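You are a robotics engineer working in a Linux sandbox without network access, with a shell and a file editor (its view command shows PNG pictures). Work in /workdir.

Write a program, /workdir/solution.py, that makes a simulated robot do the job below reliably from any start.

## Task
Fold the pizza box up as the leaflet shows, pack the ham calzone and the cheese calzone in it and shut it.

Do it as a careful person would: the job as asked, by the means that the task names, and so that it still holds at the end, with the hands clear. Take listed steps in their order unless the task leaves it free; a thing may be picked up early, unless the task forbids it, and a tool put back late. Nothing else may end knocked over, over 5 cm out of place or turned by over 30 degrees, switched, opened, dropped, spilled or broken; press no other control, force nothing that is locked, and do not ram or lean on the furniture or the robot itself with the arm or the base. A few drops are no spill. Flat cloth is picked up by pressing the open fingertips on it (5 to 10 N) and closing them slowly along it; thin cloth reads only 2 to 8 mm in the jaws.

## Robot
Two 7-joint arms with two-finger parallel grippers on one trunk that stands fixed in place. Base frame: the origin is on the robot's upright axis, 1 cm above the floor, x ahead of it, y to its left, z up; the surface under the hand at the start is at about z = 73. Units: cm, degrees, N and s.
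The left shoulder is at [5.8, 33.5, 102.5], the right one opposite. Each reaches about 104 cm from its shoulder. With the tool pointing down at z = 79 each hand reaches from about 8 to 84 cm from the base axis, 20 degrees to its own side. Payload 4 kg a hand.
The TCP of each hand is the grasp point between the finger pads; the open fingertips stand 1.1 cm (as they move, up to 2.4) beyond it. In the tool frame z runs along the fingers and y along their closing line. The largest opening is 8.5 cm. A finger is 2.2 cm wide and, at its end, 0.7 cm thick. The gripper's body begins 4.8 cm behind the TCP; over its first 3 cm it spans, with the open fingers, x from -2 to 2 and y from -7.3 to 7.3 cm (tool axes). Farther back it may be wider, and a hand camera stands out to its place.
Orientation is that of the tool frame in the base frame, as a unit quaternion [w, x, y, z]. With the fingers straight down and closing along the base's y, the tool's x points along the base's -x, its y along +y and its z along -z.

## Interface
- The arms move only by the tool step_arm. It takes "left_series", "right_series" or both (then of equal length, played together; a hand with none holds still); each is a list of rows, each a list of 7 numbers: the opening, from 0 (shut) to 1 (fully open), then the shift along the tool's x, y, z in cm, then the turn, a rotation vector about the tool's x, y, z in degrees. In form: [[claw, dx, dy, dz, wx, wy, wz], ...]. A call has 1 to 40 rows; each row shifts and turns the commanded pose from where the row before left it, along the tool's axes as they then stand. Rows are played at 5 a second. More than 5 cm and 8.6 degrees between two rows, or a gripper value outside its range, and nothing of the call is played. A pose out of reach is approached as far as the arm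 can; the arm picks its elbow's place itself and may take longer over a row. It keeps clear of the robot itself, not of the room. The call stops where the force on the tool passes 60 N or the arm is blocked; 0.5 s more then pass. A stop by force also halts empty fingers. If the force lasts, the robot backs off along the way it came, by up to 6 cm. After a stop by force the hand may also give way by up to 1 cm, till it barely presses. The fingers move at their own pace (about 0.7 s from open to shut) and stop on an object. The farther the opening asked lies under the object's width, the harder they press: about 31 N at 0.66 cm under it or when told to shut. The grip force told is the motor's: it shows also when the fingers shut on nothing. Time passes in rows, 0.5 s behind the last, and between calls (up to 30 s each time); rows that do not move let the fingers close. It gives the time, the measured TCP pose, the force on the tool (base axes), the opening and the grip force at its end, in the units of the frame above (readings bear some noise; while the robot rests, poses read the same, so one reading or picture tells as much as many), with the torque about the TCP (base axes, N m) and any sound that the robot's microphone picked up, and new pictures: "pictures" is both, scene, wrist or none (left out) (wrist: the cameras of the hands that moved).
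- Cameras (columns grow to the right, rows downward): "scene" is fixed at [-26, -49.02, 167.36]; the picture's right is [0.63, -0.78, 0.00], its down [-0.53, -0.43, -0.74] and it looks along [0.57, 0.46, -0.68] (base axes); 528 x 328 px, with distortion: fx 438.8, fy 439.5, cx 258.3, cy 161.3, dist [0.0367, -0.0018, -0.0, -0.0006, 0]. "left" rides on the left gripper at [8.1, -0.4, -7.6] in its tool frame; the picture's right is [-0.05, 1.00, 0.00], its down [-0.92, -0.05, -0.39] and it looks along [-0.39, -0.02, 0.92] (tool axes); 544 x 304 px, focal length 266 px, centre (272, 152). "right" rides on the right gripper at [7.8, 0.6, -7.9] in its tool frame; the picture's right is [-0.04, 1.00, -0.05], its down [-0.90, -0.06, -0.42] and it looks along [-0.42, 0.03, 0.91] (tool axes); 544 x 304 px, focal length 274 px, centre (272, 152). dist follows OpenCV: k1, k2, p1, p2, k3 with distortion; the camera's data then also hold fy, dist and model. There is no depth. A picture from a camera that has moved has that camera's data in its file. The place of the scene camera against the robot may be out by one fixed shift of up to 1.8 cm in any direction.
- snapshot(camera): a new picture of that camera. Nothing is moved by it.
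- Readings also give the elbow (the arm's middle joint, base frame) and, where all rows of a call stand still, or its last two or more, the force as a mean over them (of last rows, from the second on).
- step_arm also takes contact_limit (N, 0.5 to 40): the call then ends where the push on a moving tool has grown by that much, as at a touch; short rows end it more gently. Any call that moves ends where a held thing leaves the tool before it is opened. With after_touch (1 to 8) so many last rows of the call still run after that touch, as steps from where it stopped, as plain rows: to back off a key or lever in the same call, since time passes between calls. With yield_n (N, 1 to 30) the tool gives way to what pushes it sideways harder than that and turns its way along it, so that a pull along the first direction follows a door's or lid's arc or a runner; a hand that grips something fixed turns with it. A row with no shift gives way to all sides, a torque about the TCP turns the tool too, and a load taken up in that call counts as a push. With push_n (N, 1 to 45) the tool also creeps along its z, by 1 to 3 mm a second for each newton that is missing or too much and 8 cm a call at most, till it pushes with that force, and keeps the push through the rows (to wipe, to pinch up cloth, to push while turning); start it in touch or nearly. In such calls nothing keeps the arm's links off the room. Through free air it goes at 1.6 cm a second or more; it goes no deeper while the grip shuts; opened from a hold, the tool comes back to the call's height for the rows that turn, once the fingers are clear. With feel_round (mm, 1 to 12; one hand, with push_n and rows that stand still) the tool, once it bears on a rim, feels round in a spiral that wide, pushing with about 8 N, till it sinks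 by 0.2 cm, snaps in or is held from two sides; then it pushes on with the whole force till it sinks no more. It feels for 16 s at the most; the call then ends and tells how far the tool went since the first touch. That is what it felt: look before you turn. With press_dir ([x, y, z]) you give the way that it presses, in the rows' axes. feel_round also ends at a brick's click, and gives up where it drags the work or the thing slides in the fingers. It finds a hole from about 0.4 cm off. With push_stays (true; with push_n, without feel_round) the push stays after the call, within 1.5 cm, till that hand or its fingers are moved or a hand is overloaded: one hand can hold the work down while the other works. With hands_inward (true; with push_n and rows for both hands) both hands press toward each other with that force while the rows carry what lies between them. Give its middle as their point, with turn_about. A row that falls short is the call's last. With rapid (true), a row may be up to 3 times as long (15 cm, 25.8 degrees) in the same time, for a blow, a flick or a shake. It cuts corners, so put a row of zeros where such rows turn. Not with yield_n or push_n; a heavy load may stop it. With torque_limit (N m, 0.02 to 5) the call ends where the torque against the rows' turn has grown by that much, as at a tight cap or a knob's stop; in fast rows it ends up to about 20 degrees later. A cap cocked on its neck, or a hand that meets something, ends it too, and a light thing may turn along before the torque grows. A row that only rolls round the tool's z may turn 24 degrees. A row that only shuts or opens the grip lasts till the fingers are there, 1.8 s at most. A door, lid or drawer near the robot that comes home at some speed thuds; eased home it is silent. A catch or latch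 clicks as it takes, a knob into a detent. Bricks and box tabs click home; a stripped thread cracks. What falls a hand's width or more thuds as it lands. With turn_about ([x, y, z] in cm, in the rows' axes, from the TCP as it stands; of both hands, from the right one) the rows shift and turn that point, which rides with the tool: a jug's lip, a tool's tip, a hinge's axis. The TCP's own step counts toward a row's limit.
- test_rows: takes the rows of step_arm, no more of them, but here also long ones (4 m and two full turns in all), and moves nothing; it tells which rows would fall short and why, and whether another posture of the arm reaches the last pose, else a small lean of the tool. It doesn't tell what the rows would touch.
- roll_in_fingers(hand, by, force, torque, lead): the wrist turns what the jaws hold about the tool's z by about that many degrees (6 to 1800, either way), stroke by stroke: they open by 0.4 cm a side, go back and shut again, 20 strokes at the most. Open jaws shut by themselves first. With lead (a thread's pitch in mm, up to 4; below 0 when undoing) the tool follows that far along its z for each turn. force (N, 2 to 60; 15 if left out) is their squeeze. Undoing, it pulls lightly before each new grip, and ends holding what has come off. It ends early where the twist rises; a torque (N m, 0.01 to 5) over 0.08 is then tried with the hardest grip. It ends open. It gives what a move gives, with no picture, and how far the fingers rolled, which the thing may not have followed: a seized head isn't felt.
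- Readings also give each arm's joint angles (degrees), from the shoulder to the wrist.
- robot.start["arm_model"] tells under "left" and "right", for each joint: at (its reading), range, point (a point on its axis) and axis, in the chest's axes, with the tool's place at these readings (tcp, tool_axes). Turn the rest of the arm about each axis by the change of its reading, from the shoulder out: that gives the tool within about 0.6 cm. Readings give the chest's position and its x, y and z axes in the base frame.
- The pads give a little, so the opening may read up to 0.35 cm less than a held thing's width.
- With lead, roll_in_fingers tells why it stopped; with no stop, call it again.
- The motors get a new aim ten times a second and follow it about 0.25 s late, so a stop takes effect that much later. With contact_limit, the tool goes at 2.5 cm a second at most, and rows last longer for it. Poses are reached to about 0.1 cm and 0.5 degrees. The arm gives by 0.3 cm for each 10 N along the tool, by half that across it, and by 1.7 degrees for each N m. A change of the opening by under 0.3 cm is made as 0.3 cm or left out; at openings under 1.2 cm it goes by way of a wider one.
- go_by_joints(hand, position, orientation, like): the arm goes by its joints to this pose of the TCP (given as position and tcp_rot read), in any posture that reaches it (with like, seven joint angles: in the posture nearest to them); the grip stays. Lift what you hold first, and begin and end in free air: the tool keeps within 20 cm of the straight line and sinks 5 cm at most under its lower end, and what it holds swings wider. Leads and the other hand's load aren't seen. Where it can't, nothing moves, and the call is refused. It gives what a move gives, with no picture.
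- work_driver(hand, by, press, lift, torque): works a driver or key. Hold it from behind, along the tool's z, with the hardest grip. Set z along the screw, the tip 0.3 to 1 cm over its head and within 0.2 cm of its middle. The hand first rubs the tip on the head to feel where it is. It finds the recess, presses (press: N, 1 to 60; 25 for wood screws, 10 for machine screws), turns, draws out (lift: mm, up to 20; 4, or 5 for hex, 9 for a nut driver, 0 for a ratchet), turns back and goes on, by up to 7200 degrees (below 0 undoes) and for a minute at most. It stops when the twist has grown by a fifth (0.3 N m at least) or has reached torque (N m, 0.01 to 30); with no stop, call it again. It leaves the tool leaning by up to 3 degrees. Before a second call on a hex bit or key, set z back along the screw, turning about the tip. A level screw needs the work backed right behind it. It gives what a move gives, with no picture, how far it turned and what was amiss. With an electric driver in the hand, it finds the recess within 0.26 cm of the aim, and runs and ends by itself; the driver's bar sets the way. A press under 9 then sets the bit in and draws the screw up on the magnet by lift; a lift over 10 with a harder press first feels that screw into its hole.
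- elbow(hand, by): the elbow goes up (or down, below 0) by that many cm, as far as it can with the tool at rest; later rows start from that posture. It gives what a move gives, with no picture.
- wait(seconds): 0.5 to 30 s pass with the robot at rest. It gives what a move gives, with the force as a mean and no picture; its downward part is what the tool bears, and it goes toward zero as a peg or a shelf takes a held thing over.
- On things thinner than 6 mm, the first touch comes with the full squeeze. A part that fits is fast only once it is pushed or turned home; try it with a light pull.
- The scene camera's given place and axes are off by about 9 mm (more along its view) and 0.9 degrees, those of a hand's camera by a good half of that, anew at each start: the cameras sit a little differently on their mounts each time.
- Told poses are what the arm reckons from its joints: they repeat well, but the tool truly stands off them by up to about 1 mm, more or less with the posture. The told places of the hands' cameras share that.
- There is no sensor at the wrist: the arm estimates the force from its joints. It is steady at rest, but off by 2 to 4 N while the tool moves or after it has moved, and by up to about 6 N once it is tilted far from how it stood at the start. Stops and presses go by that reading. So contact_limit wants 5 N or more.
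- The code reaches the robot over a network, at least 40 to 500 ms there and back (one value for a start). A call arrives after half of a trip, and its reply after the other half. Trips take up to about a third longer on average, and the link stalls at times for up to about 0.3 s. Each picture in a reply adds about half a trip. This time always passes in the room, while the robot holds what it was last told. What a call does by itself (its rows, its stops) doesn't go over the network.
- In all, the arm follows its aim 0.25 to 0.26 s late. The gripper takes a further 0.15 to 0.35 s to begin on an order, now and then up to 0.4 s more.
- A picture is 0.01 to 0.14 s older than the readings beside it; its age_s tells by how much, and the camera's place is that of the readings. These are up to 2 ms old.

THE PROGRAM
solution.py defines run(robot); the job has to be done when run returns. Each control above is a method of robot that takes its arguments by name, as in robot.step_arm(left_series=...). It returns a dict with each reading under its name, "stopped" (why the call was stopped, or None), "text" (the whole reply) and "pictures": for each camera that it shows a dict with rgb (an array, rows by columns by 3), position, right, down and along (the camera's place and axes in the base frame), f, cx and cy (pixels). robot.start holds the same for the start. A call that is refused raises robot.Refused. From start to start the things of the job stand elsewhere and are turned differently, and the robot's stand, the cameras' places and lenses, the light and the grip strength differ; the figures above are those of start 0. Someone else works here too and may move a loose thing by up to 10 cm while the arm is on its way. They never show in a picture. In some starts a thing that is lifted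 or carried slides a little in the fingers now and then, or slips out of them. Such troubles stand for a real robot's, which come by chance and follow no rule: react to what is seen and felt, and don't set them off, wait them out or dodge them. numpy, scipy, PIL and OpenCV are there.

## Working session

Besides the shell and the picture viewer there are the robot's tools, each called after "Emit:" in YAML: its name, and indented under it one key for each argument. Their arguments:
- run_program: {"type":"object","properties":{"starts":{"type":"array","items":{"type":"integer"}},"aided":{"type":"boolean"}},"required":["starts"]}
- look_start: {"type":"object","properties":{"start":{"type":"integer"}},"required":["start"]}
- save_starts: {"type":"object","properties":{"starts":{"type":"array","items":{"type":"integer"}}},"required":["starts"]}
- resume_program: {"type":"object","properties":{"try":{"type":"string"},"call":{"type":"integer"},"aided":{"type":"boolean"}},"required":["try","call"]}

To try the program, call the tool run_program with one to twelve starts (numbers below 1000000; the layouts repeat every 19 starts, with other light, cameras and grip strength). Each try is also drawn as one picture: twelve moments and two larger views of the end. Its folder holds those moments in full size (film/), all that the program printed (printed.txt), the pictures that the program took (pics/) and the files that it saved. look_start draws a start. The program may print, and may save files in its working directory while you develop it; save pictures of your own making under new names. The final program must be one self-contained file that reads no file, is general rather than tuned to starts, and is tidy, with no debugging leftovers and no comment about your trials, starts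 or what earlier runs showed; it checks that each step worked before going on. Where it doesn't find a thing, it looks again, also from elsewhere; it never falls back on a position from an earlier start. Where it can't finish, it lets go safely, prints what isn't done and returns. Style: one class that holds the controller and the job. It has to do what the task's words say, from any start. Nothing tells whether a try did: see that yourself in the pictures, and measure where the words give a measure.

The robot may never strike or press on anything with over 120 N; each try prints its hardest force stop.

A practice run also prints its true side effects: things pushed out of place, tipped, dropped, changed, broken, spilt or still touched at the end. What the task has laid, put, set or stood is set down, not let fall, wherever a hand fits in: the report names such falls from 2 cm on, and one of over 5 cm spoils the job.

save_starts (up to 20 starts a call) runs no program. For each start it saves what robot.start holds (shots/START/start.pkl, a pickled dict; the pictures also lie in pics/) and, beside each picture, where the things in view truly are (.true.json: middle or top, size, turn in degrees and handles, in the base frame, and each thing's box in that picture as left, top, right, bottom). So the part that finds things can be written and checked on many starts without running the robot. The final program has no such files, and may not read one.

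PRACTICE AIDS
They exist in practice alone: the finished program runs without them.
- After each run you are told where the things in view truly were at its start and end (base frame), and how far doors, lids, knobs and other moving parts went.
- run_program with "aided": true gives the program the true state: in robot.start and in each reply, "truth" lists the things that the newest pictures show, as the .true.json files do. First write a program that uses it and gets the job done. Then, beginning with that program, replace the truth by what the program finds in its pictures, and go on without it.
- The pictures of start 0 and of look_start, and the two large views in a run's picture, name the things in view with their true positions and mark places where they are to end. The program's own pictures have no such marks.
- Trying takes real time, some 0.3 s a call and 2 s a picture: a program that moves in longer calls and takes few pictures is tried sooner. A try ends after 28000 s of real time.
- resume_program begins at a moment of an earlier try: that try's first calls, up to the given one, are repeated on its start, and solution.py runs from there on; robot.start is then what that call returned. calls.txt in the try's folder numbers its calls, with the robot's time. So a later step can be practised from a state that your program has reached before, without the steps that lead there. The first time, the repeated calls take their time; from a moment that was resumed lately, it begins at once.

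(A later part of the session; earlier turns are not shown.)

Emit:
run_program:
  starts: [209,210,211,212,213,214,215,216,217,218]

```text
start 209: the program ran to its end; ended at 1158 s after 398 calls; force stops 0; side effects: none; picture: runs/090_start209/film.png
truly, at the start (base frame, cm): pizza box middle [42.9, 13.3, 73.2], turned -129.0 degrees; ham calzone middle [43.5, -13.1, 75.2], turned 135.0 degrees; pizza box inside top [43.0, 13.2, 73.3], turned -129.0 degrees; cheese calzone middle [32.9, -13.6, 75.2], turned 67.0 degrees; pizza box left side middle [49.1, 20.9, 73.2], turned to 0.0 degrees (shut 90.0, open 0.0); pizza box left back ear middle [56.6, 14.7, 73.2], turned to 0.0 degrees (shut 90.0, open 0.0); pizza box left front ear middle [41.3, 27.3, 73.2], turned to -0.0 degrees (shut 90.0, open 0.0); baking board middle [38.5, -12.9, 73.5], turned -96.0 degrees; pizza box back wall middle [50.5, 7.1, 73.2], turned to -0.0 degrees (shut 90.0, open 0.0); pizza box front wall middle [35.2, 19.5, 73.2], turned to -0.0 degrees (shut 90.0, open 0.0); pizza box wall top middle [33.3, 21.1, 73.2], turned to 0.0 degrees (shut 90.0, open 0.0); casserole middle [74.5, -41.7, 98.5], turned -94.0 degrees; pizza box right lid wing middle [52.3, -5.8, 73.2], turned to 0.0 degrees (shut 90.0, open 0.0); pizza box inner wall middle [31.4, 22.7, 73.2], turned to 0.0 degrees (shut 90.0, open 0.0); pizza box left lid wing middle [63.5, 7.9, 73.2], turned to 0.0 degrees (shut 90.0, open 0.0); pizza box right side middle [36.7, 5.7, 73.2], turned to 0.0 degrees (shut 90.0, open 0.0)
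truly, at the end (base frame, cm): pizza box middle [41.3, 11.2, 73.2], turned -49.0 degrees; ham calzone middle [39.6, 13.8, 74.6], turned -142.0 degrees; pizza box inside top [41.4, 11.4, 73.3], turned -49.0 degrees; cheese calzone middle [43.5, 9.3, 74.6], turned 42.0 degrees; pizza box left back ear middle [43.4, 20.0, 75.3], turned to 89.3 degrees (shut 90.0, open 0.0); pizza box left lid wing middle [36.9, 16.9, 76.0], turned to 91.9 degrees (shut 90.0, open 0.0); pizza box left side middle [36.3, 17.0, 75.3], turned to 89.5 degrees (shut 90.0, open 0.0); pizza box back wall middle [47.2, 16.4, 75.3], turned to 87.0 degrees (shut 90.0, open 0.0); pizza box lid middle [41.8, 11.7, 77.6], turned to 92.1 degrees (shut 90.0, open 0.0); pizza box wall top middle [35.8, 6.4, 77.5], turned to 89.7 degrees (shut 90.0, open 0.0); pizza box lid flap middle [36.4, 7.0, 76.0], turned to 87.2 degrees (shut 90.0, open 0.0); pizza box inner wall middle [36.1, 6.7, 75.4], turned to 89.4 degrees (shut 90.0, open 0.0); pizza box front wall middle [35.5, 6.2, 75.3], turned to 89.3 degrees (shut 90.0, open 0.0); pizza box right lid wing middle [46.4, 6.1, 76.0], turned to 89.7 degrees (shut 90.0, open 0.0); pizza box right side middle [46.3, 5.5, 75.3], turned to 89.8 degrees (shut 90.0, open 0.0); pizza box right back ear middle [50.3, 12.2, 75.3], turned to 89.3 degrees (shut 90.0, open 0.0)
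truly, parts that move: pizza box left side turns from 90 (shut) to 0 (open) degrees: 0 at the start, 0 to 161.2 on the way, 89.5 at the end; pizza box left back ear turns from 90 (shut) to 0 (open) degrees: 0 at the start, -78.9 to 154.6 on the way, 89.3 at the end; pizza box left front ear turns from 90 (shut) to 0 (open) degrees: -0 at the start, -78.9 to 154 on the way, 89.5 at the end; pizza box back wall turns from 90 (shut) to 0 (open) degrees: -0 at the start, -0.1 to 90.6 on the way, 87 at the end; pizza box front wall turns from 90 (shut) to 0 (open) degrees: -0 at the start, -0 to 90.6 on the way, 89.3 at the end; pizza box wall top turns from 90 (shut) to 0 (open) degrees: 0 at the start, -0.2 to 98 on the way, 89.7 at the end; pizza box right lid wing turns from 90 (shut) to 0 (open) degrees: 0 at the start, 0 to 166.7 on the way, 89.7 at the end; pizza box inner wall turns from 90 (shut) to 0 (open) degrees: 0 at the start, -1.6 to 110.7 on the way, 89.4 at the end

start 210: the program ran to its end; ended at 1363 s after 478 calls; force stops 0; side effects: none; picture: runs/090_start210/film.png
truly, at the start (base frame, cm): pizza box middle [63.3, 31.0, 73.4], turned -72.0 degrees; ham calzone middle [56.0, 1.9, 75.5], turned -35.0 degrees; pizza box inside top [63.4, 31.1, 73.5], turned -72.0 degrees; cheese calzone middle [64.3, 7.3, 75.5], turned 64.0 degrees; pizza box left front ear middle [50.7, 37.3, 73.4], turned to -0.0 degrees (shut 90.0, open 0.0); pizza box left side middle [60.3, 40.4, 73.4], turned to 0.0 degrees (shut 90.0, open 0.0); pizza box wall top middle [51.5, 27.3, 73.4], turned to 0.0 degrees (shut 90.0, open 0.0); pizza box inner wall middle [49.2, 26.6, 73.4], turned to 0.0 degrees (shut 90.0, open 0.0); pizza box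 front wall middle [53.9, 28.0, 73.4], turned to -0.0 degrees (shut 90.0, open 0.0); baking board middle [61.3, 4.3, 73.8], turned -79.0 degrees; pizza box left back ear middle [69.6, 43.3, 73.4], turned to 0.0 degrees (shut 90.0, open 0.0); pizza box right front ear middle [56.7, 18.6, 73.4], turned to -0.0 degrees (shut 90.0, open 0.0); pizza box back wall middle [72.6, 34.0, 73.4], turned to -0.0 degrees (shut 90.0, open 0.0); pizza box right side middle [66.2, 21.6, 73.4], turned to 0.0 degrees (shut 90.0, open 0.0)
truly, at the end (base frame, cm): pizza box inside top [61.2, 25.2, 73.5], turned 96.0 degrees; pizza box lid middle [60.6, 25.2, 77.8], turned to 92.0 degrees (shut 90.0, open 0.0); pizza box wall top middle [68.7, 26.0, 77.7], turned to 93.8 degrees (shut 90.0, open 0.0); pizza box lid flap middle [67.8, 25.9, 76.3], turned to 87.2 degrees (shut 90.0, open 0.0); pizza box left lid wing middle [61.7, 18.0, 76.2], turned to 88.7 degrees (shut 90.0, open 0.0); pizza box inner wall middle [68.3, 26.0, 75.5], turned to 85.2 degrees (shut 90.0, open 0.0); pizza box left side middle [62.2, 17.6, 75.6], turned to 90.3 degrees (shut 90.0, open 0.0); pizza box right lid wing middle [60.2, 32.4, 76.2], turned to 89.4 degrees (shut 90.0, open 0.0); pizza box front wall middle [69.0, 26.0, 75.6], turned to 89.3 degrees (shut 90.0, open 0.0); pizza box back wall middle [53.6, 24.4, 75.6], turned to 86.9 degrees (shut 90.0, open 0.0); pizza box right side middle [60.5, 32.9, 75.6], turned to 89.7 degrees (shut 90.0, open 0.0); baking board middle [61.3, 4.3, 73.8], turned -79.0 degrees
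truly, parts that move: pizza box left front ear turns from 90 (shut) to 0 (open) degrees: -0 at the start, -78.3 to 150.2 on the way, 89.5 at the end; pizza box left side turns from 90 (shut) to 0 (open) degrees: 0 at the start, 0 to 160.7 on the way, 90.3 at the end; pizza box wall top turns from 90 (shut) to 0 (open) degrees: 0 at the start, -0.2 to 97.8 on the way, 93.8 at the end; pizza box inner wall turns from 90 (shut) to 0 (open) degrees: 0 at the start, 0 to 110.5 on the way, 85.2 at the end; pizza box front wall turns from 90 (shut) to 0 (open) degrees: -0 at the start, -0 to 90.6 on the way, 89.3 at the end; pizza box left back ear turns from 90 (shut) to 0 (open) degrees: 0 at the start, -78.3 to 156.1 on the way, 89.3 at the end; pizza box right front ear turns from 90 (shut) to 0 (open) degrees: -0 at the start, -73.4 to 155.8 on the way, 89.5 at the end; pizza box back wall turns from 90 (shut) to 0 (open) degrees: -0 at the start, -0.1 to 90.6 on the way, 86.9 at the end

start 211: the program ran to its end; ended at 1114 s after 346 calls; force stops 0; side effects: none; picture: runs/090_start211/film.png
truly, at the start (base frame, cm): pizza box middle [58.3, 17.5, 74.7], turned -109.0 degrees; ham calzone middle [48.3, -8.0, 76.8], turned -142.0 degrees; pizza box inside top [58.4, 17.5, 74.8], turned -109.0 degrees; cheese calzone middle [58.7, -5.4, 76.8], turned -125.0 degrees; pizza box left front ear middle [52.0, 30.1, 74.7], turned to -0.0 degrees (shut 90.0, open 0.0); pizza box left side middle [61.5, 26.8, 74.7], turned to 0.0 degrees (shut 90.0, open 0.0); pizza box front wall middle [49.0, 20.7, 74.7], turned to -0.0 degrees (shut 90.0, open 0.0); baking board middle [54.5, -6.0, 75.0], turned 84.0 degrees; pizza box wall top middle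 [46.6, 21.5, 74.7], turned to -0.0 degrees (shut 90.0, open 0.0); pizza box inner wall middle [44.3, 22.3, 74.7], turned to -0.0 degrees (shut 90.0, open 0.0); pizza box left back ear middle [70.7, 23.6, 74.7], turned to 0.0 degrees (shut 90.0, open 0.0); pizza box back wall middle [67.6, 14.4, 74.7], turned to -0.0 degrees (shut 90.0, open 0.0); pizza box right front ear middle [45.6, 11.5, 74.7], turned to -0.0 degrees (shut 90.0, open 0.0); pizza box right side middle [55.1, 8.3, 74.7], turned to 0.0 degrees (shut 90.0, open 0.0); pizza box right back ear middle [64.3, 5.1, 74.7], turned to 0.0 degrees (shut 90.0, open 0.0); pizza box left lid wing middle [79.5, 19.6, 74.7], turned to 0.0 degrees (shut 90.0, open 0.0)
truly, at the end (base frame, cm): pizza box middle [54.4, 14.3, 74.7], turned -8.0 degrees; ham calzone middle [48.3, -8.0, 76.8], turned -142.0 degrees; pizza box inside top [54.5, 14.5, 74.8], turned -8.0 degrees; cheese calzone middle [58.7, -5.4, 76.8], turned -125.0 degrees; pizza box left lid wing middle [50.0, 33.4, 80.1], turned to 93.0 degrees (shut 90.0, open 0.0); pizza box left back ear middle [50.4, 22.5, 76.8], turned to 85.3 degrees (shut 90.0, open 0.0); pizza box left side middle [46.9, 15.4, 76.8], turned to 90.5 degrees (shut 90.0, open 0.0); pizza box lid middle [57.0, 32.6, 78.4], turned to -8.6 degrees (shut 90.0, open 0.0); pizza box back wall middle [55.8, 23.8, 75.6], turned to 24.6 degrees (shut 90.0, open 0.0); pizza box right back ear middle [60.7, 21.1, 76.8], turned to 81.6 degrees (shut 90.0, open 0.0); pizza box wall top middle [53.4, 7.0, 79.0], turned to 92.7 degrees (shut 90.0, open 0.0); pizza box right lid wing middle [64.2, 31.4, 80.1], turned to 89.1 degrees (shut 90.0, open 0.0); pizza box lid flap middle [58.1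, 39.8, 82.1], turned to 58.1 degrees (shut 90.0, open 0.0); pizza box right side middle [62.0, 13.2, 76.8], turned to 89.3 degrees (shut 90.0, open 0.0); pizza box inner wall middle [53.5, 7.4, 76.8], turned to 86.4 degrees (shut 90.0, open 0.0); pizza box front wall middle [53.4, 6.7, 76.8], turned to 89.3 degrees (shut 90.0, open 0.0)
truly, parts that move: pizza box left front ear turns from 90 (shut) to 0 (open) degrees: -0 at the start, -78.5 to 152.3 on the way, 89.6 at the end; pizza box left side turns from 90 (shut) to 0 (open) degrees: 0 at the start, 0 to 160.8 on the way, 90.5 at the end; pizza box front wall turns from 90 (shut) to 0 (open) degrees: -0 at the start, -0 to 90.7 on the way, 89.3 at the end; pizza box wall top turns from 90 (shut) to 0 (open) degrees: -0 at the start, -0.3 to 98.1 on the way, 92.7 at the end; pizza box inner wall turns from 90 (shut) to 0 (open) degrees: -0 at the start, -3.5 to 109.1 on the way, 86.4 at the end; pizza box left back ear turns from 90 (shut) to 0 (open) degrees: 0 at the start, -78.5 to 153 on the way, 85.3 at the end; pizza box back wall turns from 90 (shut) to 0 (open) degrees: -0 at the start, -0.4 to 67.6 on the way, 24.6 at the end; pizza box right front ear turns from 90 (shut) to 0 (open) degrees: -0 at the start, -73.1 to 150 on the way, 89.5 at the end
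The job is not done: the box is not folded (lid): the right hand finds no free way.

start 212: the program ran to its end; ended at 1159 s after 439 calls; force stops 0; side effects: none; picture: runs/090_start212/film.png
truly, at the start (base frame, cm): pizza box middle [55.8, 29.1, 73.8], turned -25.0 degrees; ham calzone middle [76.3, 6.2, 75.9], turned -60.0 degrees; pizza box inside top [55.8, 29.2, 74.0], turned -25.0 degrees; cheese calzone middle [83.7, 8.6, 75.9], turned -70.0 degrees; pizza box left side middle [46.8, 33.2, 73.8], turned to 0.0 degrees (shut 90.0, open 0.0); pizza box left back ear middle [50.9, 42.0, 73.8], turned to 0.0 degrees (shut 90.0, open 0.0); pizza box back wall middle [59.9, 38.0, 73.8], turned to -0.0 degrees (shut 90.0, open 0.0); pizza box left lid wing middle [55.8, 50.4, 73.8], turned to 0.0 degrees (shut 90.0, open 0.0); pizza box left front ear middle [42.7, 24.0, 73.8], turned to -0.0 degrees (shut 90.0, open 0.0); pizza box lid middle [63.7, 46.5, 73.8], turned to 0.0 degrees (shut 90.0, open 0.0); pizza box front wall middle [51.7, 20.1, 73.8], turned to -0.0 degrees (shut 90.0, open 0.0); pizza box right side middle [64.7, 25.0, 73.8], turned to 0.0 degrees (shut 90.0, open 0.0); pizza box right back ear middle [68.7, 33.9, 73.8], turned to 0.0 degrees (shut 90.0, open 0.0); pizza box wall top middle [50.6, 17.9, 73.8], turned to 0.0 degrees (shut 90.0, open 0.0); pizza box inner wall middle [49.6, 15.6, 73.8], turned to 0.0 degrees (shut 90.0, open 0.0); pizza box right lid wing middle [71.9, 43.0, 73.8], turned to 0.0 degrees (shut 90.0, open 0.0)
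truly, at the end (base frame, cm): pizza box inside top [58.7, 8.8, 74.0], turned 105.0 degrees; pizza box lid middle [58.2, 8.7, 78.2], turned to 92.4 degrees (shut 90.0, open 0.0); pizza box left lid wing middle [60.3, 1.8, 76.6], turned to 90.2 degrees (shut 90.0, open 0.0); pizza box left back ear middle [53.1, 2.0, 76.0], turned to 89.3 degrees (shut 90.0, open 0.0); pizza box left side middle [60.8, 1.5, 76.0], turned to 90.0 degrees (shut 90.0, open 0.0); pizza box wall top middle [66.0, 10.7, 78.1], turned to 94.2 degrees (shut 90.0, open 0.0); pizza box back wall middle [51.4, 6.9, 76.0], turned to 87.0 degrees (shut 90.0, open 0.0); pizza box lid flap middle [65.2, 10.5, 76.6], turned to 86.9 degrees (shut 90.0, open 0.0); pizza box right lid wing middle [56.7, 15.8, 76.6], turned to 89.1 degrees (shut 90.0, open 0.0); pizza box inner wall middle [65.6, 10.6, 76.0], turned to 84.9 degrees (shut 90.0, open 0.0); pizza box front wall middle [66.3, 10.8, 76.0], turned to 89.3 degrees (shut 90.0, open 0.0); pizza box right side middle [57.0, 16.3, 76.0], turned to 90.0 degrees (shut 90.0, open 0.0); baking board middle [81.5, 7.6, 74.2], turned -70.0 degrees
truly, parts that move: pizza box left side turns from 90 (shut) to 0 (open) degrees: 0 at the start, 0 to 158.7 on the way, 90 at the end; pizza box left back ear turns from 90 (shut) to 0 (open) degrees: 0 at the start, -71.4 to 155.9 on the way, 89.3 at the end; pizza box back wall turns from 90 (shut) to 0 (open) degrees: -0 at the start, -0.2 to 90.6 on the way, 87 at the end; pizza box left lid wing turns from 90 (shut) to 0 (open) degrees: 0 at the start, 0 to 163.5 on the way, 90.2 at the end; pizza box left front ear turns from 90 (shut) to 0 (open) degrees: -0 at the start, -71.4 to 150.7 on the way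, 89.5 at the end; pizza box lid turns from 90 (shut) to 0 (open) degrees: 0 at the start, -20.9 to 92.4 on the way, 92.4 at the end; pizza box front wall turns from 90 (shut) to 0 (open) degrees: -0 at the start, -0 to 90.8 on the way, 89.3 at the end; pizza box right side turns from 90 (shut) to 0 (open) degrees: 0 at the start, 0 to 159.8 on the way, 90 at the end

start 213: the program ran to its end; ended at 1168 s after 431 calls; force stops 0; side effects: none; picture: runs/090_start213/film.png
truly, at the start (base frame, cm): pizza box middle [68.7, 12.4, 74.7], turned 25.0 degrees; ham calzone middle [62.6, -11.3, 76.9], turned 115.0 degrees; pizza box inside top [68.7, 12.6, 74.9], turned 25.0 degrees; cheese calzone middle [70.9, -16.0, 76.9], turned 75.0 degrees; pizza box left lid wing middle [52.6, 26.3, 74.7], turned to 0.0 degrees (shut 90.0, open 0.0); pizza box left back ear middle [55.7, 17.2, 74.7], turned to 0.0 degrees (shut 90.0, open 0.0); pizza box left side middle [59.8, 8.3, 74.7], turned to 0.0 degrees (shut 90.0, open 0.0); pizza box lid middle [60.7, 29.8, 74.7], turned to -0.0 degrees (shut 90.0, open 0.0); pizza box back wall middle [64.6, 21.3, 74.7], turned to -0.0 degrees (shut 90.0, open 0.0); pizza box lid flap middle [57.0, 37.8, 74.7], turned to 0.0 degrees (shut 90.0, open 0.0); pizza box left front ear middle [64.0, -0.8, 74.7], turned to -0.0 degrees (shut 90.0, open 0.0); pizza box right lid wing middle [68.6, 33.7, 74.7], turned to 0.0 degrees (shut 90.0, open 0.0)
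truly, at the end (base frame, cm): pizza box inside top [67.0, 9.6, 74.9], turned 24.0 degrees; pizza box lid middle [66.8, 10.1, 79.1], turned to 92.4 degrees (shut 90.0, open 0.0); pizza box wall top middle [70.0, 2.7, 79.1], turned to 90.1 degrees (shut 90.0, open 0.0); pizza box left lid wing middle [60.3, 6.9, 77.5], turned to 88.9 degrees (shut 90.0, open 0.0); pizza box lid flap middle [69.7, 3.5, 77.5], turned to 86.9 degrees (shut 90.0, open 0.0); pizza box left side middle [60.1, 6.4, 76.9], turned to 90.1 degrees (shut 90.0, open 0.0); pizza box inner wall middle [69.9, 3.1, 76.9], turned to 89.0 degrees (shut 90.0, open 0.0); pizza box front wall middle [70.2, 2.4, 76.9], turned to 89.3 degrees (shut 90.0, open 0.0); pizza box right lid wing middle [73.4, 12.7, 77.5], turned to 92.6 degrees (shut 90.0, open 0.0); pizza box back wall middle [64.0, 16.6, 76.9], turned to 87.0 degrees (shut 90.0, open 0.0); pizza box right side middle [74.1, 12.5, 76.9], turned to 89.2 degrees (shut 90.0, open 0.0); baking board middle [67.6, -14.4, 75.1], turned 79.0 degrees
truly, parts that move: pizza box left lid wing turns from 90 (shut) to 0 (open) degrees: 0 at the start, 0 to 160.8 on the way, 88.9 at the end; pizza box left back ear turns from 90 (shut) to 0 (open) degrees: 0 at the start, -78.3 to 150.9 on the way, 89.3 at the end; pizza box left side turns from 90 (shut) to 0 (open) degrees: 0 at the start, 0 to 160.7 on the way, 90.1 at the end; pizza box lid turns from 90 (shut) to 0 (open) degrees: -0 at the start, -23.9 to 92.4 on the way, 92.4 at the end; pizza box back wall turns from 90 (shut) to 0 (open) degrees: -0 at the start, -0.4 to 90.6 on the way, 87 at the end; pizza box lid flap turns from 90 (shut) to 0 (open) degrees: 0 at the start, 0 to 105.9 on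 the way, 86.9 at the end; pizza box left front ear turns from 90 (shut) to 0 (open) degrees: -0 at the start, -78.3 to 159.4 on the way, 89.5 at the end; pizza box right lid wing turns from 90 (shut) to 0 (open) degrees: 0 at the start, 0 to 168.1 on the way, 92.6 at the end

start 214: the program ran to its end; ended at 1134 s after 413 calls; force stops 0; side effects: none; picture: runs/090_start214/film.png
truly, at the start (base frame, cm): pizza box middle [57.9, 16.2, 74.8], turned 1.0 degrees; ham calzone middle [57.4, -10.8, 76.9], turned 21.0 degrees; pizza box inside top [57.9, 16.4, 75.0], turned 1.0 degrees; cheese calzone middle [68.7, -9.7, 76.9], turned 48.0 degrees; baking board middle [63.3, -11.8, 75.2], turned -88.0 degrees; pizza box inner wall middle [58.2, 1.5, 74.8], turned to 0.0 degrees (shut 90.0, open 0.0); pizza box left back ear middle [47.9, 25.8, 74.8], turned to 0.0 degrees (shut 90.0, open 0.0); pizza box left lid wing middle [48.6, 35.5, 74.8], turned to 0.0 degrees (shut 90.0, open 0.0); pizza box wall top middle [58.1, 3.9, 74.8], turned to 0.0 degrees (shut 90.0, open 0.0); pizza box back wall middle [57.6, 26.1, 74.8], turned to -0.0 degrees (shut 90.0, open 0.0); pizza box left front ear middle [48.3, 6.0, 74.8], turned to -0.0 degrees (shut 90.0, open 0.0); pizza box lid middle [57.4, 35.4, 74.8], turned to 0.0 degrees (shut 90.0, open 0.0); pizza box left side middle [48.0, 16.0, 74.8], turned to 0.0 degrees (shut 90.0, open 0.0); pizza box front wall middle [58.1, 6.4, 74.8], turned to -0.0 degrees (shut 90.0, open 0.0); pizza box lid flap middle [57.3, 44.2, 74.8], turned to 0.0 degrees (shut 90.0, open 0.0); pizza box right front ear middle [67.9, 6.4, 74.8], turned to -0.0 degrees (shut 90.0, open 0.0)
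truly, at the end (base frame, cm): pizza box middle [58.6, 8.4, 74.8], turned 1.0 degrees; pizza box inside top [58.6, 8.6, 75.0], turned 1.0 degrees; pizza box lid middle [58.5, 9.2, 79.2], turned to 92.3 degrees (shut 90.0, open 0.0); pizza box wall top middle [58.7, 1.1, 79.1], turned to 90.3 degrees (shut 90.0, open 0.0); pizza box lid flap middle [58.7, 1.9, 77.6], turned to 87.0 degrees (shut 90.0, open 0.0); pizza box right lid wing middle [65.7, 9.0, 77.6], turned to 92.8 degrees (shut 90.0, open 0.0); pizza box left lid wing middle [51.3, 8.8, 77.6], turned to 89.7 degrees (shut 90.0, open 0.0); pizza box inner wall middle [58.7, 1.5, 77.0], turned to 88.8 degrees (shut 90.0, open 0.0); pizza box right side middle [66.2, 8.6, 77.0], turned to 89.2 degrees (shut 90.0, open 0.0); pizza box front wall middle [58.7, 0.8, 77.0], turned to 89.3 degrees (shut 90.0, open 0.0); pizza box back wall middle [58.4, 16.2, 77.0], turned to 87.0 degrees (shut 90.0, open 0.0); pizza box left side middle [50.9, 8.3, 77.0], turned to 89.2 degrees (shut 90.0, open 0.0); baking board middle [63.3, -11.8, 75.2], turned -88.0 degrees
truly, parts that move: pizza box inner wall turns from 90 (shut) to 0 (open) degrees: 0 at the start, -2.8 to 106 on the way, 88.8 at the end; pizza box left back ear turns from 90 (shut) to 0 (open) degrees: 0 at the start, -77.7 to 152.4 on the way, 89.3 at the end; pizza box left lid wing turns from 90 (shut) to 0 (open) degrees: 0 at the start, 0 to 166 on the way, 89.7 at the end; pizza box wall top turns from 90 (shut) to 0 (open) degrees: 0 at the start, 0 to 98.2 on the way, 90.3 at the end; pizza box back wall turns from 90 (shut) to 0 (open) degrees: -0 at the start, -0.1 to 90.6 on the way, 87 at the end; pizza box left front ear turns from 90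 (shut) to 0 (open) degrees: -0 at the start, -77.7 to 155.8 on the way, 89.5 at the end; pizza box lid turns from 90 (shut) to 0 (open) degrees: 0 at the start, -0.4 to 92.3 on the way, 92.3 at the end; pizza box left side turns from 90 (shut) to 0 (open) degrees: 0 at the start, 0 to 160.5 on the way, 89.2 at the end

start 215: the program ran to its end; ended at 1336 s after 440 calls; force stops 0; side effects: none; picture: runs/090_start215/film.png
truly, at the start (base frame, cm): pizza box middle [43.0, 18.3, 75.0], turned -45.0 degrees; ham calzone middle [51.7, -8.1, 77.2], turned 126.0 degrees; pizza box inside top [43.1, 18.4, 75.2], turned -45.0 degrees; cheese calzone middle [41.5, -10.2, 77.2], turned 56.0 degrees; baking board middle [46.7, -8.9, 75.4], turned -88.0 degrees; pizza box left lid wing middle [50.5, 38.3, 75.0], turned to 0.0 degrees (shut 90.0, open 0.0); pizza box right front ear middle [42.8, 4.3, 75.0], turned to -0.0 degrees (shut 90.0, open 0.0); pizza box left back ear middle [43.0, 32.1, 75.0], turned to 0.0 degrees (shut 90.0, open 0.0); pizza box lid middle [56.5, 31.8, 75.0], turned to 0.0 degrees (shut 90.0, open 0.0); pizza box back wall middle [49.9, 25.3, 75.0], turned to -0.0 degrees (shut 90.0, open 0.0); pizza box lid flap middle [62.8, 38.1, 75.0], turned to 0.0 degrees (shut 90.0, open 0.0); pizza box inner wall middle [32.5, 7.9, 75.0], turned to 0.0 degrees (shut 90.0, open 0.0); pizza box right lid wing middle [62.9, 25.8, 75.0], turned to 0.0 degrees (shut 90.0, open 0.0); pizza box left side middle [36.0, 25.3, 75.0], turned to 0.0 degrees (shut 90.0, open 0.0); pizza box right side middle [49.9, 11.4, 75.0], turned to 0.0 degrees (shut 90.0, open 0.0); pizza box wall top middle [34.2, 9.6, 75.0], turned to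 0.0 degrees (shut 90.0, open 0.0)
truly, at the end (base frame, cm): pizza box middle [43.3, 10.7, 75.0], turned -87.0 degrees; ham calzone middle [43.8, 7.8, 76.5], turned -177.0 degrees; pizza box inside top [43.5, 10.8, 75.2], turned -87.0 degrees; cheese calzone middle [43.6, 13.9, 76.5], turned 3.0 degrees; pizza box left side middle [42.9, 18.4, 77.2], turned to 89.9 degrees (shut 90.0, open 0.0); pizza box left lid wing middle [43.3, 17.9, 77.8], turned to 93.1 degrees (shut 90.0, open 0.0); pizza box left front ear middle [35.7, 15.3, 77.2], turned to 89.5 degrees (shut 90.0, open 0.0); pizza box wall top middle [36.0, 10.3, 79.3], turned to 91.5 degrees (shut 90.0, open 0.0); pizza box left back ear middle [50.3, 16.4, 77.2], turned to 89.3 degrees (shut 90.0, open 0.0); pizza box lid middle [44.0, 10.8, 79.4], turned to 92.5 degrees (shut 90.0, open 0.0); pizza box lid flap middle [36.8, 10.4, 77.7], turned to 86.8 degrees (shut 90.0, open 0.0); pizza box inner wall middle [36.3, 10.3, 77.2], turned to 87.5 degrees (shut 90.0, open 0.0); pizza box front wall middle [35.6, 10.3, 77.2], turned to 89.3 degrees (shut 90.0, open 0.0); pizza box right lid wing middle [44.1, 3.6, 77.8], turned to 90.0 degrees (shut 90.0, open 0.0); pizza box right side middle [43.7, 3.1, 77.2], turned to 90.5 degrees (shut 90.0, open 0.0); pizza box back wall middle [51.1, 11.2, 77.2], turned to 87.0 degrees (shut 90.0, open 0.0)
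truly, parts that move: pizza box left lid wing turns from 90 (shut) to 0 (open) degrees: 0 at the start, 0 to 168 on the way, 93.1 at the end; pizza box right front ear turns from 90 (shut) to 0 (open) degrees: -0 at the start, -76.6 to 152.8 on the way, 89.6 at the end; pizza box left back ear turns from 90 (shut) to 0 (open) degrees: 0 at the start, -77.7 to 156.4 on the way, 89.3 at the end; pizza box lid turns from 90 (shut) to 0 (open) degrees: 0 at the start, -14.6 to 92.5 on the way, 92.5 at the end; pizza box back wall turns from 90 (shut) to 0 (open) degrees: -0 at the start, -0.1 to 90.6 on the way, 87 at the end; pizza box lid flap turns from 90 (shut) to 0 (open) degrees: 0 at the start, 0 to 105.3 on the way, 86.8 at the end; pizza box inner wall turns from 90 (shut) to 0 (open) degrees: 0 at the start, -3.3 to 110.3 on the way, 87.5 at the end; pizza box right lid wing turns from 90 (shut) to 0 (open) degrees: 0 at the start, 0 to 170.8 on the way, 90 at the end

start 216: the program ran to its end; ended at 1120 s after 426 calls; force stops 0; side effects: none; picture: runs/090_start216/film.png
truly, at the start (base frame, cm): pizza box middle [39.6, 21.5, 73.2], turned 8.0 degrees; ham calzone middle [32.0, -9.4, 75.3], turned 131.0 degrees; pizza box inside top [39.5, 21.7, 73.4], turned 8.0 degrees; cheese calzone middle [38.2, -5.9, 75.3], turned -63.0 degrees; pizza box right back ear middle [47.9, 32.5, 73.2], turned to 0.0 degrees (shut 90.0, open 0.0); pizza box right side middle [49.3, 22.8, 73.2], turned to 0.0 degrees (shut 90.0, open 0.0); pizza box right lid wing middle [45.7, 41.9, 73.2], turned to 0.0 degrees (shut 90.0, open 0.0); pizza box back wall middle [38.2, 31.2, 73.2], turned to -0.0 degrees (shut 90.0, open 0.0); baking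 board middle [35.6, -6.9, 73.5], turned -93.0 degrees; pizza box lid middle [37.0, 40.4, 73.2], turned to 0.0 degrees (shut 90.0, open 0.0); box leaflet middle [74.4, 22.2, 86.3], turned -96.0 degrees; pizza box inner wall middle [41.6, 6.9, 73.2], turned to 0.0 degrees (shut 90.0, open 0.0); pizza box right front ear middle [50.7, 12.9, 73.2], turned to -0.0 degrees (shut 90.0, open 0.0); pizza box wall top middle [41.3, 9.3, 73.2], turned to 0.0 degrees (shut 90.0, open 0.0); pizza box left front ear middle [31.2, 10.2, 73.2], turned to -0.0 degrees (shut 90.0, open 0.0); pizza box front wall middle [40.9, 11.8, 73.2], turned to -0.0 degrees (shut 90.0, open 0.0)
truly, at the end (base frame, cm): pizza box middle [39.5, 20.3, 73.2], turned 125.0 degrees; pizza box inside top [39.3, 20.2, 73.4], turned 125.0 degrees; baking board middle [35.6, -6.9, 73.5], turned -93.0 degrees; pizza box back wall middle [33.1, 15.8, 75.4], turned to 87.0 degrees (shut 90.0, open 0.0); pizza box left lid wing middle [43.2, 14.1, 76.0], turned to 91.6 degrees (shut 90.0, open 0.0); pizza box left side middle [43.8, 14.0, 75.4], turned to 89.8 degrees (shut 90.0, open 0.0); pizza box wall top middle [45.5, 24.5, 77.5], turned to 94.6 degrees (shut 90.0, open 0.0); pizza box lid middle [38.9, 19.9, 77.6], turned to 92.3 degrees (shut 90.0, open 0.0); pizza box lid flap middle [44.8, 24.0, 76.0], turned to 87.0 degrees (shut 90.0, open 0.0); pizza box right lid wing middle [35.0, 25.9, 76.0], turned to 90.0 degrees (shut 90.0, open 0.0); pizza box inner wall middle [45.2, 24.2, 75.4], turned to 84.5 degrees (shut 90.0, open 0.0); pizza box front wall middle [45.8, 24.6, 75.4], turned to 89.4 degrees (shut 90.0, open 0.0); pizza box right side middle [35.1, 26.6, 75.4], turned to 89.9 degrees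 (shut 90.0, open 0.0); box leaflet middle [74.4, 22.2, 86.3], turned -96.0 degrees
truly, parts that move: pizza box right back ear turns from 90 (shut) to 0 (open) degrees: 0 at the start, -78.2 to 155.2 on the way, 89.3 at the end; pizza box right side turns from 90 (shut) to 0 (open) degrees: 0 at the start, 0 to 160.7 on the way, 89.9 at the end; pizza box right lid wing turns from 90 (shut) to 0 (open) degrees: 0 at the start, 0 to 164.6 on the way, 90 at the end; pizza box back wall turns from 90 (shut) to 0 (open) degrees: -0 at the start, -0.6 to 90.6 on the way, 87 at the end; pizza box lid turns from 90 (shut) to 0 (open) degrees: 0 at the start, -22.8 to 92.3 on the way, 92.3 at the end; pizza box inner wall turns from 90 (shut) to 0 (open) degrees: 0 at the start, -1.2 to 110.3 on the way, 84.5 at the end; pizza box right front ear turns from 90 (shut) to 0 (open) degrees: -0 at the start, -78.2 to 154.4 on the way, 89.5 at the end; pizza box wall top turns from 90 (shut) to 0 (open) degrees: 0 at the start, 0 to 97.8 on the way, 94.6 at the end

start 217: the program ran to its end; ended at 1331 s after 453 calls; force stops 0; side effects: none; picture: runs/090_start217/film.png
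truly, at the start (base frame, cm): pizza box middle [40.5, 12.3, 74.8], turned -89.0 degrees; ham calzone middle [53.9, -9.2, 77.0], turned 110.0 degrees; pizza box inside top [40.7, 12.3, 75.0], turned -89.0 degrees; cheese calzone middle [43.9, -10.2, 77.0], turned -165.0 degrees; baking board middle [49.1, -10.7, 75.2], turned -89.0 degrees; pizza box left back ear middle [50.2, 22.2, 74.8], turned to 0.0 degrees (shut 90.0, open 0.0); pizza box right back ear middle [50.4, 2.7, 74.8], turned to 0.0 degrees (shut 90.0, open 0.0); pizza box back wall middle [50.4, 12.4, 74.8], turned to -0.0 degrees (shut 90.0, open 0.0); pizza box left lid wing middle [59.8, 21.4, 74.8], turned to 0.0 degrees (shut 90.0, open 0.0); pizza box left side middle [40.4, 22.1, 74.8], turned to 0.0 degrees (shut 90.0, open 0.0); pizza box right lid wing middle [60.1, 3.7, 74.8], turned to 0.0 degrees (shut 90.0, open 0.0); pizza box lid middle [59.7, 12.6, 74.8], turned to -0.0 degrees (shut 90.0, open 0.0); pizza box right side middle [40.7, 2.5, 74.8], turned to 0.0 degrees (shut 90.0, open 0.0); pizza box left front ear middle [30.4, 22.0, 74.8], turned to -0.0 degrees (shut 90.0, open 0.0); pizza box lid flap middle [68.5, 12.7, 74.8], turned to 0.0 degrees (shut 90.0, open 0.0); pizza box front wall middle [30.7, 12.2, 74.8], turned to -0.0 degrees (shut 90.0, open 0.0)
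truly, at the end (base frame, cm): pizza box middle [49.2, 12.0, 74.8], turned 31.0 degrees; ham calzone middle [51.5, 14.0, 76.2], turned 121.0 degrees; pizza box inside top [49.1, 12.2, 75.0], turned 31.0 degrees; cheese calzone middle [46.3, 11.1, 76.2], turned 122.0 degrees; pizza box right back ear middle [49.8, 21.0, 77.0], turned to 89.3 degrees (shut 90.0, open 0.0); pizza box back wall middle [45.1, 18.7, 77.0], turned to 87.1 degrees (shut 90.0, open 0.0); pizza box left back ear middle [40.9, 15.6, 77.0], turned to 89.4 degrees (shut 90.0, open 0.0); pizza box right lid wing middle [55.0, 16.1, 77.4], turned to 94.9 degrees (shut 90.0, open 0.0); pizza box lid middle [48.8, 12.6, 79.1], turned to 93.4 degrees (shut 90.0, open 0.0); pizza box right side middle [55.7, 16.0, 77.0], turned to 89.3 degrees (shut 90.0, open 0.0); pizza box wall top middle [53.0, 5.7, 79.1], turned to 91.8 degrees (shut 90.0, open 0.0); pizza box left lid wing middle [42.8, 8.7, 77.4], turned to 89.4 degrees (shut 90.0, open 0.0); pizza box left side middle [42.6, 8.1, 77.0], turned to 90.3 degrees (shut 90.0, open 0.0); pizza box lid flap middle [52.5, 6.5, 77.3], turned to 86.0 degrees (shut 90.0, open 0.0); pizza box inner wall middle [52.8, 6.1, 77.0], turned to 87.2 degrees (shut 90.0, open 0.0); pizza box front wall middle [53.1, 5.5, 77.0], turned to 89.3 degrees (shut 90.0, open 0.0)
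truly, parts that move: pizza box left back ear turns from 90 (shut) to 0 (open) degrees: 0 at the start, -78.9 to 156.5 on the way, 89.4 at the end; pizza box right back ear turns from 90 (shut) to 0 (open) degrees: 0 at the start, -77.9 to 152.5 on the way, 89.3 at the end; pizza box back wall turns from 90 (shut) to 0 (open) degrees: -0 at the start, -0.4 to 90.6 on the way, 87.1 at the end; pizza box left lid wing turns from 90 (shut) to 0 (open) degrees: 0 at the start, 0 to 167.6 on the way, 89.4 at the end; pizza box left side turns from 90 (shut) to 0 (open) degrees: 0 at the start, 0 to 161.6 on the way, 90.3 at the end; pizza box right lid wing turns from 90 (shut) to 0 (open) degrees: 0 at the start, 0 to 171.5 on the way, 94.9 at the end; pizza box lid turns from 90 (shut) to 0 (open) degrees: -0 at the start, -12.6 to 93.4 on the way, 93.4 at the end; pizza box right side turns from 90 (shut) to 0 (open) degrees: 0 at the start, 0 to 160.6 on the way, 89.3 at the end

start 218: the program ran to its end; ended at 1214 s after 428 calls; force stops 0; side effects: none; picture: runs/090_start218/film.png
truly, at the start (base frame, cm): pizza box middle [60.4, 13.9, 73.3], turned 9.0 degrees; ham calzone middle [70.4, -17.6, 75.4], turned -117.0 degrees; pizza box inside top [60.4, 14.1, 73.5], turned 9.0 degrees; cheese calzone middle [60.5, -12.7, 75.4], turned 69.0 degrees; pizza box left back ear middle [49.2, 22.1, 73.3], turned to 0.0 degrees (shut 90.0, open 0.0); pizza box left side middle [50.7, 12.4, 73.3], turned to 0.0 degrees (shut 90.0, open 0.0); baking board middle [65.1, -15.7, 73.7], turned -96.0 degrees; pizza box left lid wing middle [48.7, 31.8, 73.3], turned to 0.0 degrees (shut 90.0, open 0.0); pizza box back wall middle [58.9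, 23.7, 73.3], turned to -0.0 degrees (shut 90.0, open 0.0); pizza box left front ear middle [52.2, 2.5, 73.3], turned to -0.0 degrees (shut 90.0, open 0.0); pizza box inner wall middle [62.6, -0.7, 73.3], turned to 0.0 degrees (shut 90.0, open 0.0); pizza box lid middle [57.5, 32.8, 73.3], turned to 0.0 degrees (shut 90.0, open 0.0); pizza box wall top middle [62.3, 1.8, 73.3], turned to 0.0 degrees (shut 90.0, open 0.0); pizza box front wall middle [61.9, 4.2, 73.3], turned to -0.0 degrees (shut 90.0, open 0.0); pizza box right back ear middle [68.6, 25.1, 73.3], turned to 0.0 degrees (shut 90.0, open 0.0); pizza box right side middle [70.1, 15.4, 73.3], turned to 0.0 degrees (shut 90.0, open 0.0)
truly, at the end (base frame, cm): pizza box middle [61.3, 5.7, 73.3], turned 0.0 degrees; pizza box inside top [61.3, 5.9, 73.5], turned 0.0 degrees; pizza box wall top middle [61.3, -1.6, 77.6], turned to 94.8 degrees (shut 90.0, open 0.0); pizza box left side middle [53.6, 5.7, 75.5], turned to 90.1 degrees (shut 90.0, open 0.0); pizza box left lid wing middle [54.1, 6.1, 76.1], turned to 90.2 degrees (shut 90.0, open 0.0); pizza box front wall middle [61.3, -2.0, 75.5], turned to 89.3 degrees (shut 90.0, open 0.0); pizza box lid flap middle [61.3, -0.8, 76.2], turned to 87.2 degrees (shut 90.0, open 0.0); pizza box inner wall middle [61.3, -1.2, 75.5], turned to 84.3 degrees (shut 90.0, open 0.0); pizza box lid middle [61.3, 6.4, 77.8], turned to 92.0 degrees (shut 90.0, open 0.0); pizza box back wall middle [61.2, 13.5, 75.5], turned to 87.0 degrees (shut 90.0, open 0.0); baking board middle [65.1, -15.7, 73.7], turned -96.0 degrees; pizza box right lid wing middle [68.4, 6.2, 76.1], turned to 92.6 degrees (shut 90.0, open 0.0); pizza box right side middle [68.9, 5.8, 75.5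], turned to 89.8 degrees (shut 90.0, open 0.0)
truly, parts that move: pizza box left back ear turns from 90 (shut) to 0 (open) degrees: 0 at the start, -78.7 to 155.1 on the way, 89.3 at the end; pizza box left side turns from 90 (shut) to 0 (open) degrees: 0 at the start, 0 to 160.8 on the way, 90.1 at the end; pizza box left lid wing turns from 90 (shut) to 0 (open) degrees: 0 at the start, 0 to 169.6 on the way, 90.2 at the end; pizza box back wall turns from 90 (shut) to 0 (open) degrees: -0 at the start, -0.1 to 90.6 on the way, 87 at the end; pizza box left front ear turns from 90 (shut) to 0 (open) degrees: -0 at the start, -78.7 to 153.1 on the way, 89.5 at the end; pizza box inner wall turns from 90 (shut) to 0 (open) degrees: 0 at the start, -0.8 to 107.8 on the way, 84.3 at the end; pizza box lid turns from 90 (shut) to 0 (open) degrees: 0 at the start, -9.8 to 92 on the way, 92 at the end; pizza box wall top turns from 90 (shut) to 0 (open) degrees: 0 at the start, -1.2 to 98 on the way, 94.8 at the end
```

View /workdir/runs/090_start211/film.png

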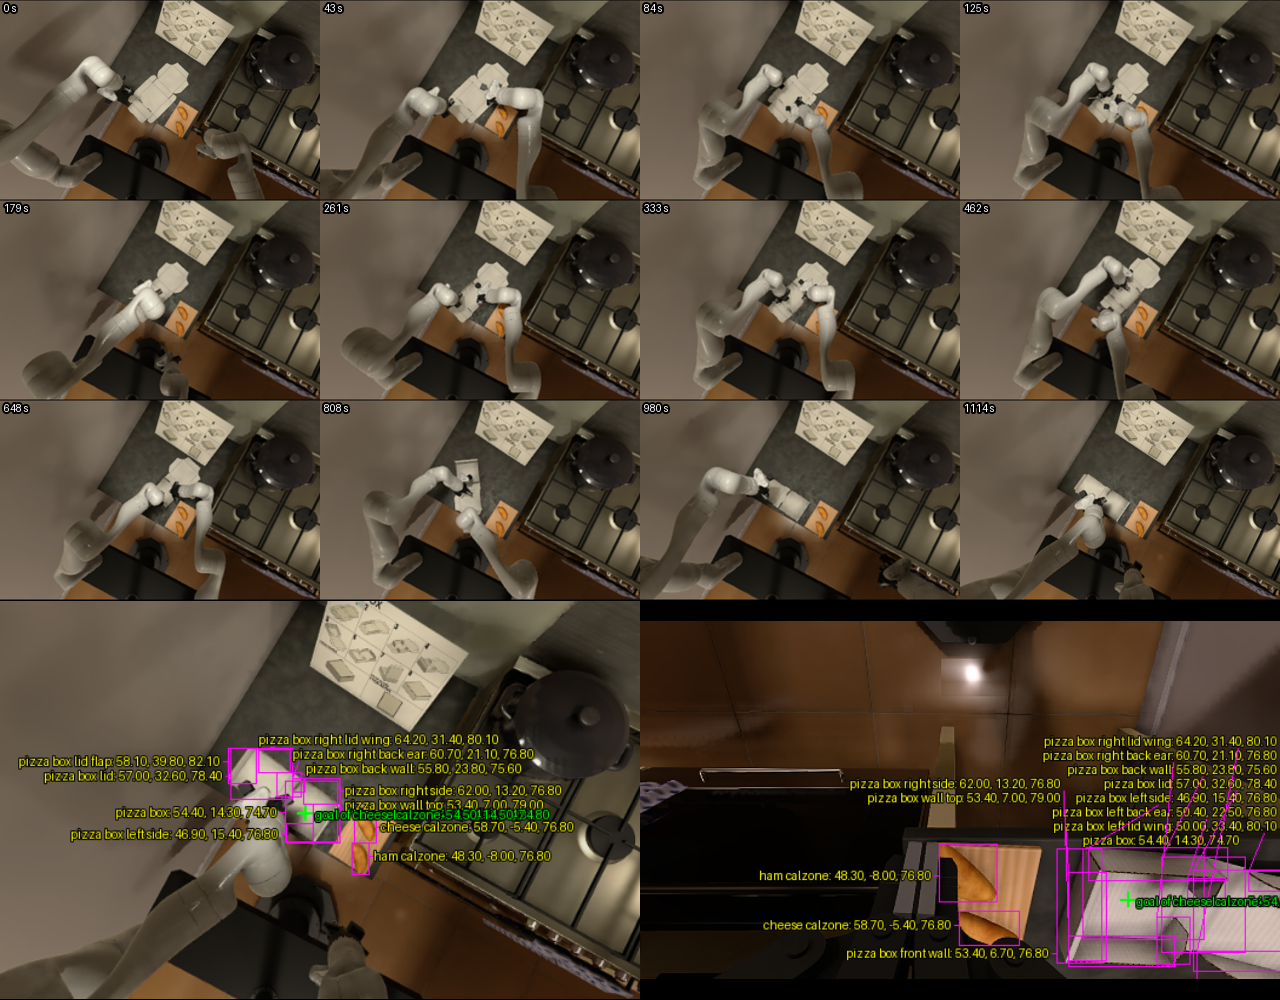

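```bash
cd /workdir; tail -n 52 runs/090_start211/calls.txt | cut -c1-200; sed -n '/def pin_poses/,$p' src/30_box.py; sed -n '/def raise_back/,/^$/p' src/40_fold.py; cat dev/res.sh
```

```text
295 933.4 s go_by_joints
296 933.8 s snapshot
297 941.8 s go_by_joints
298 942.2 s snapshot
299 944.7 s step_arm
300 948.5 s step_arm
301 950.4 s step_arm
302 959.3 s step_arm
303 961.0 s step_arm
304 962.9 s step_arm
305 964.5 s step_arm
306 966.2 s step_arm
307 968.9 s go_by_joints
308 969.3 s snapshot
309 980.4 s go_by_joints
310 983.9 s go_by_joints
311 985.3 s go_by_joints
312 985.6 s snapshot
313 990.1 s step_arm
314 992.2 s step_arm
315 993.6 s step_arm
316 998.6 s go_by_joints
317 999.0 s snapshot
318 999.5 s snapshot
319 1001.9 s step_arm
320 1006.0 s step_arm
321 1007.8 s step_arm
322 1012.0 s step_arm
323 1014.1 s step_arm
324 1015.8 s step_arm
325 1017.4 s step_arm
326 1019.7 s step_arm
327 1021.3 s step_arm
328 1022.9 s step_arm
329 1025.9 s go_by_joints
330 1028.5 s go_by_joints
331 1028.9 s snapshot
332 1034.8 s go_by_joints
333 1035.2 s snapshot
334 1043.0 s go_by_joints
335 1043.3 s snapshot
336 1050.9 s go_by_joints
337 1051.2 s snapshot
338 1059.0 s go_by_joints
339 1059.4 s snapshot
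340 1068.4 s go_by_joints
341 1068.8 s snapshot
342 1077.0 s go_by_joints
343 1077.4 s snapshot
344 1110.0 s go_by_joints
345 1113.6 s go_by_joints
346 1114.0 s snapshot
    def raise_back(self):
        """Pushes the lid from behind until the back wall stands and the lid's own crease is broken."""
        def behind(axes, angle, short, off=0.0):
            return self.finger(self.behind_lid(min(angle, 90), max(angle - 90, 0), short) + Y * off, axes, -Y)

#!/bin/bash
# res.sh RUN CALL LOUD PATIENCE: build a solution that carries on from a saved state
cd /workdir; (echo "LOUD=${3:-0}; PAT=${4:-0}"; cat dev/rest.py) > /tmp/rest.py; python3 dev/mk.py /tmp/rest.py runs/$1/state$2.pkl
```

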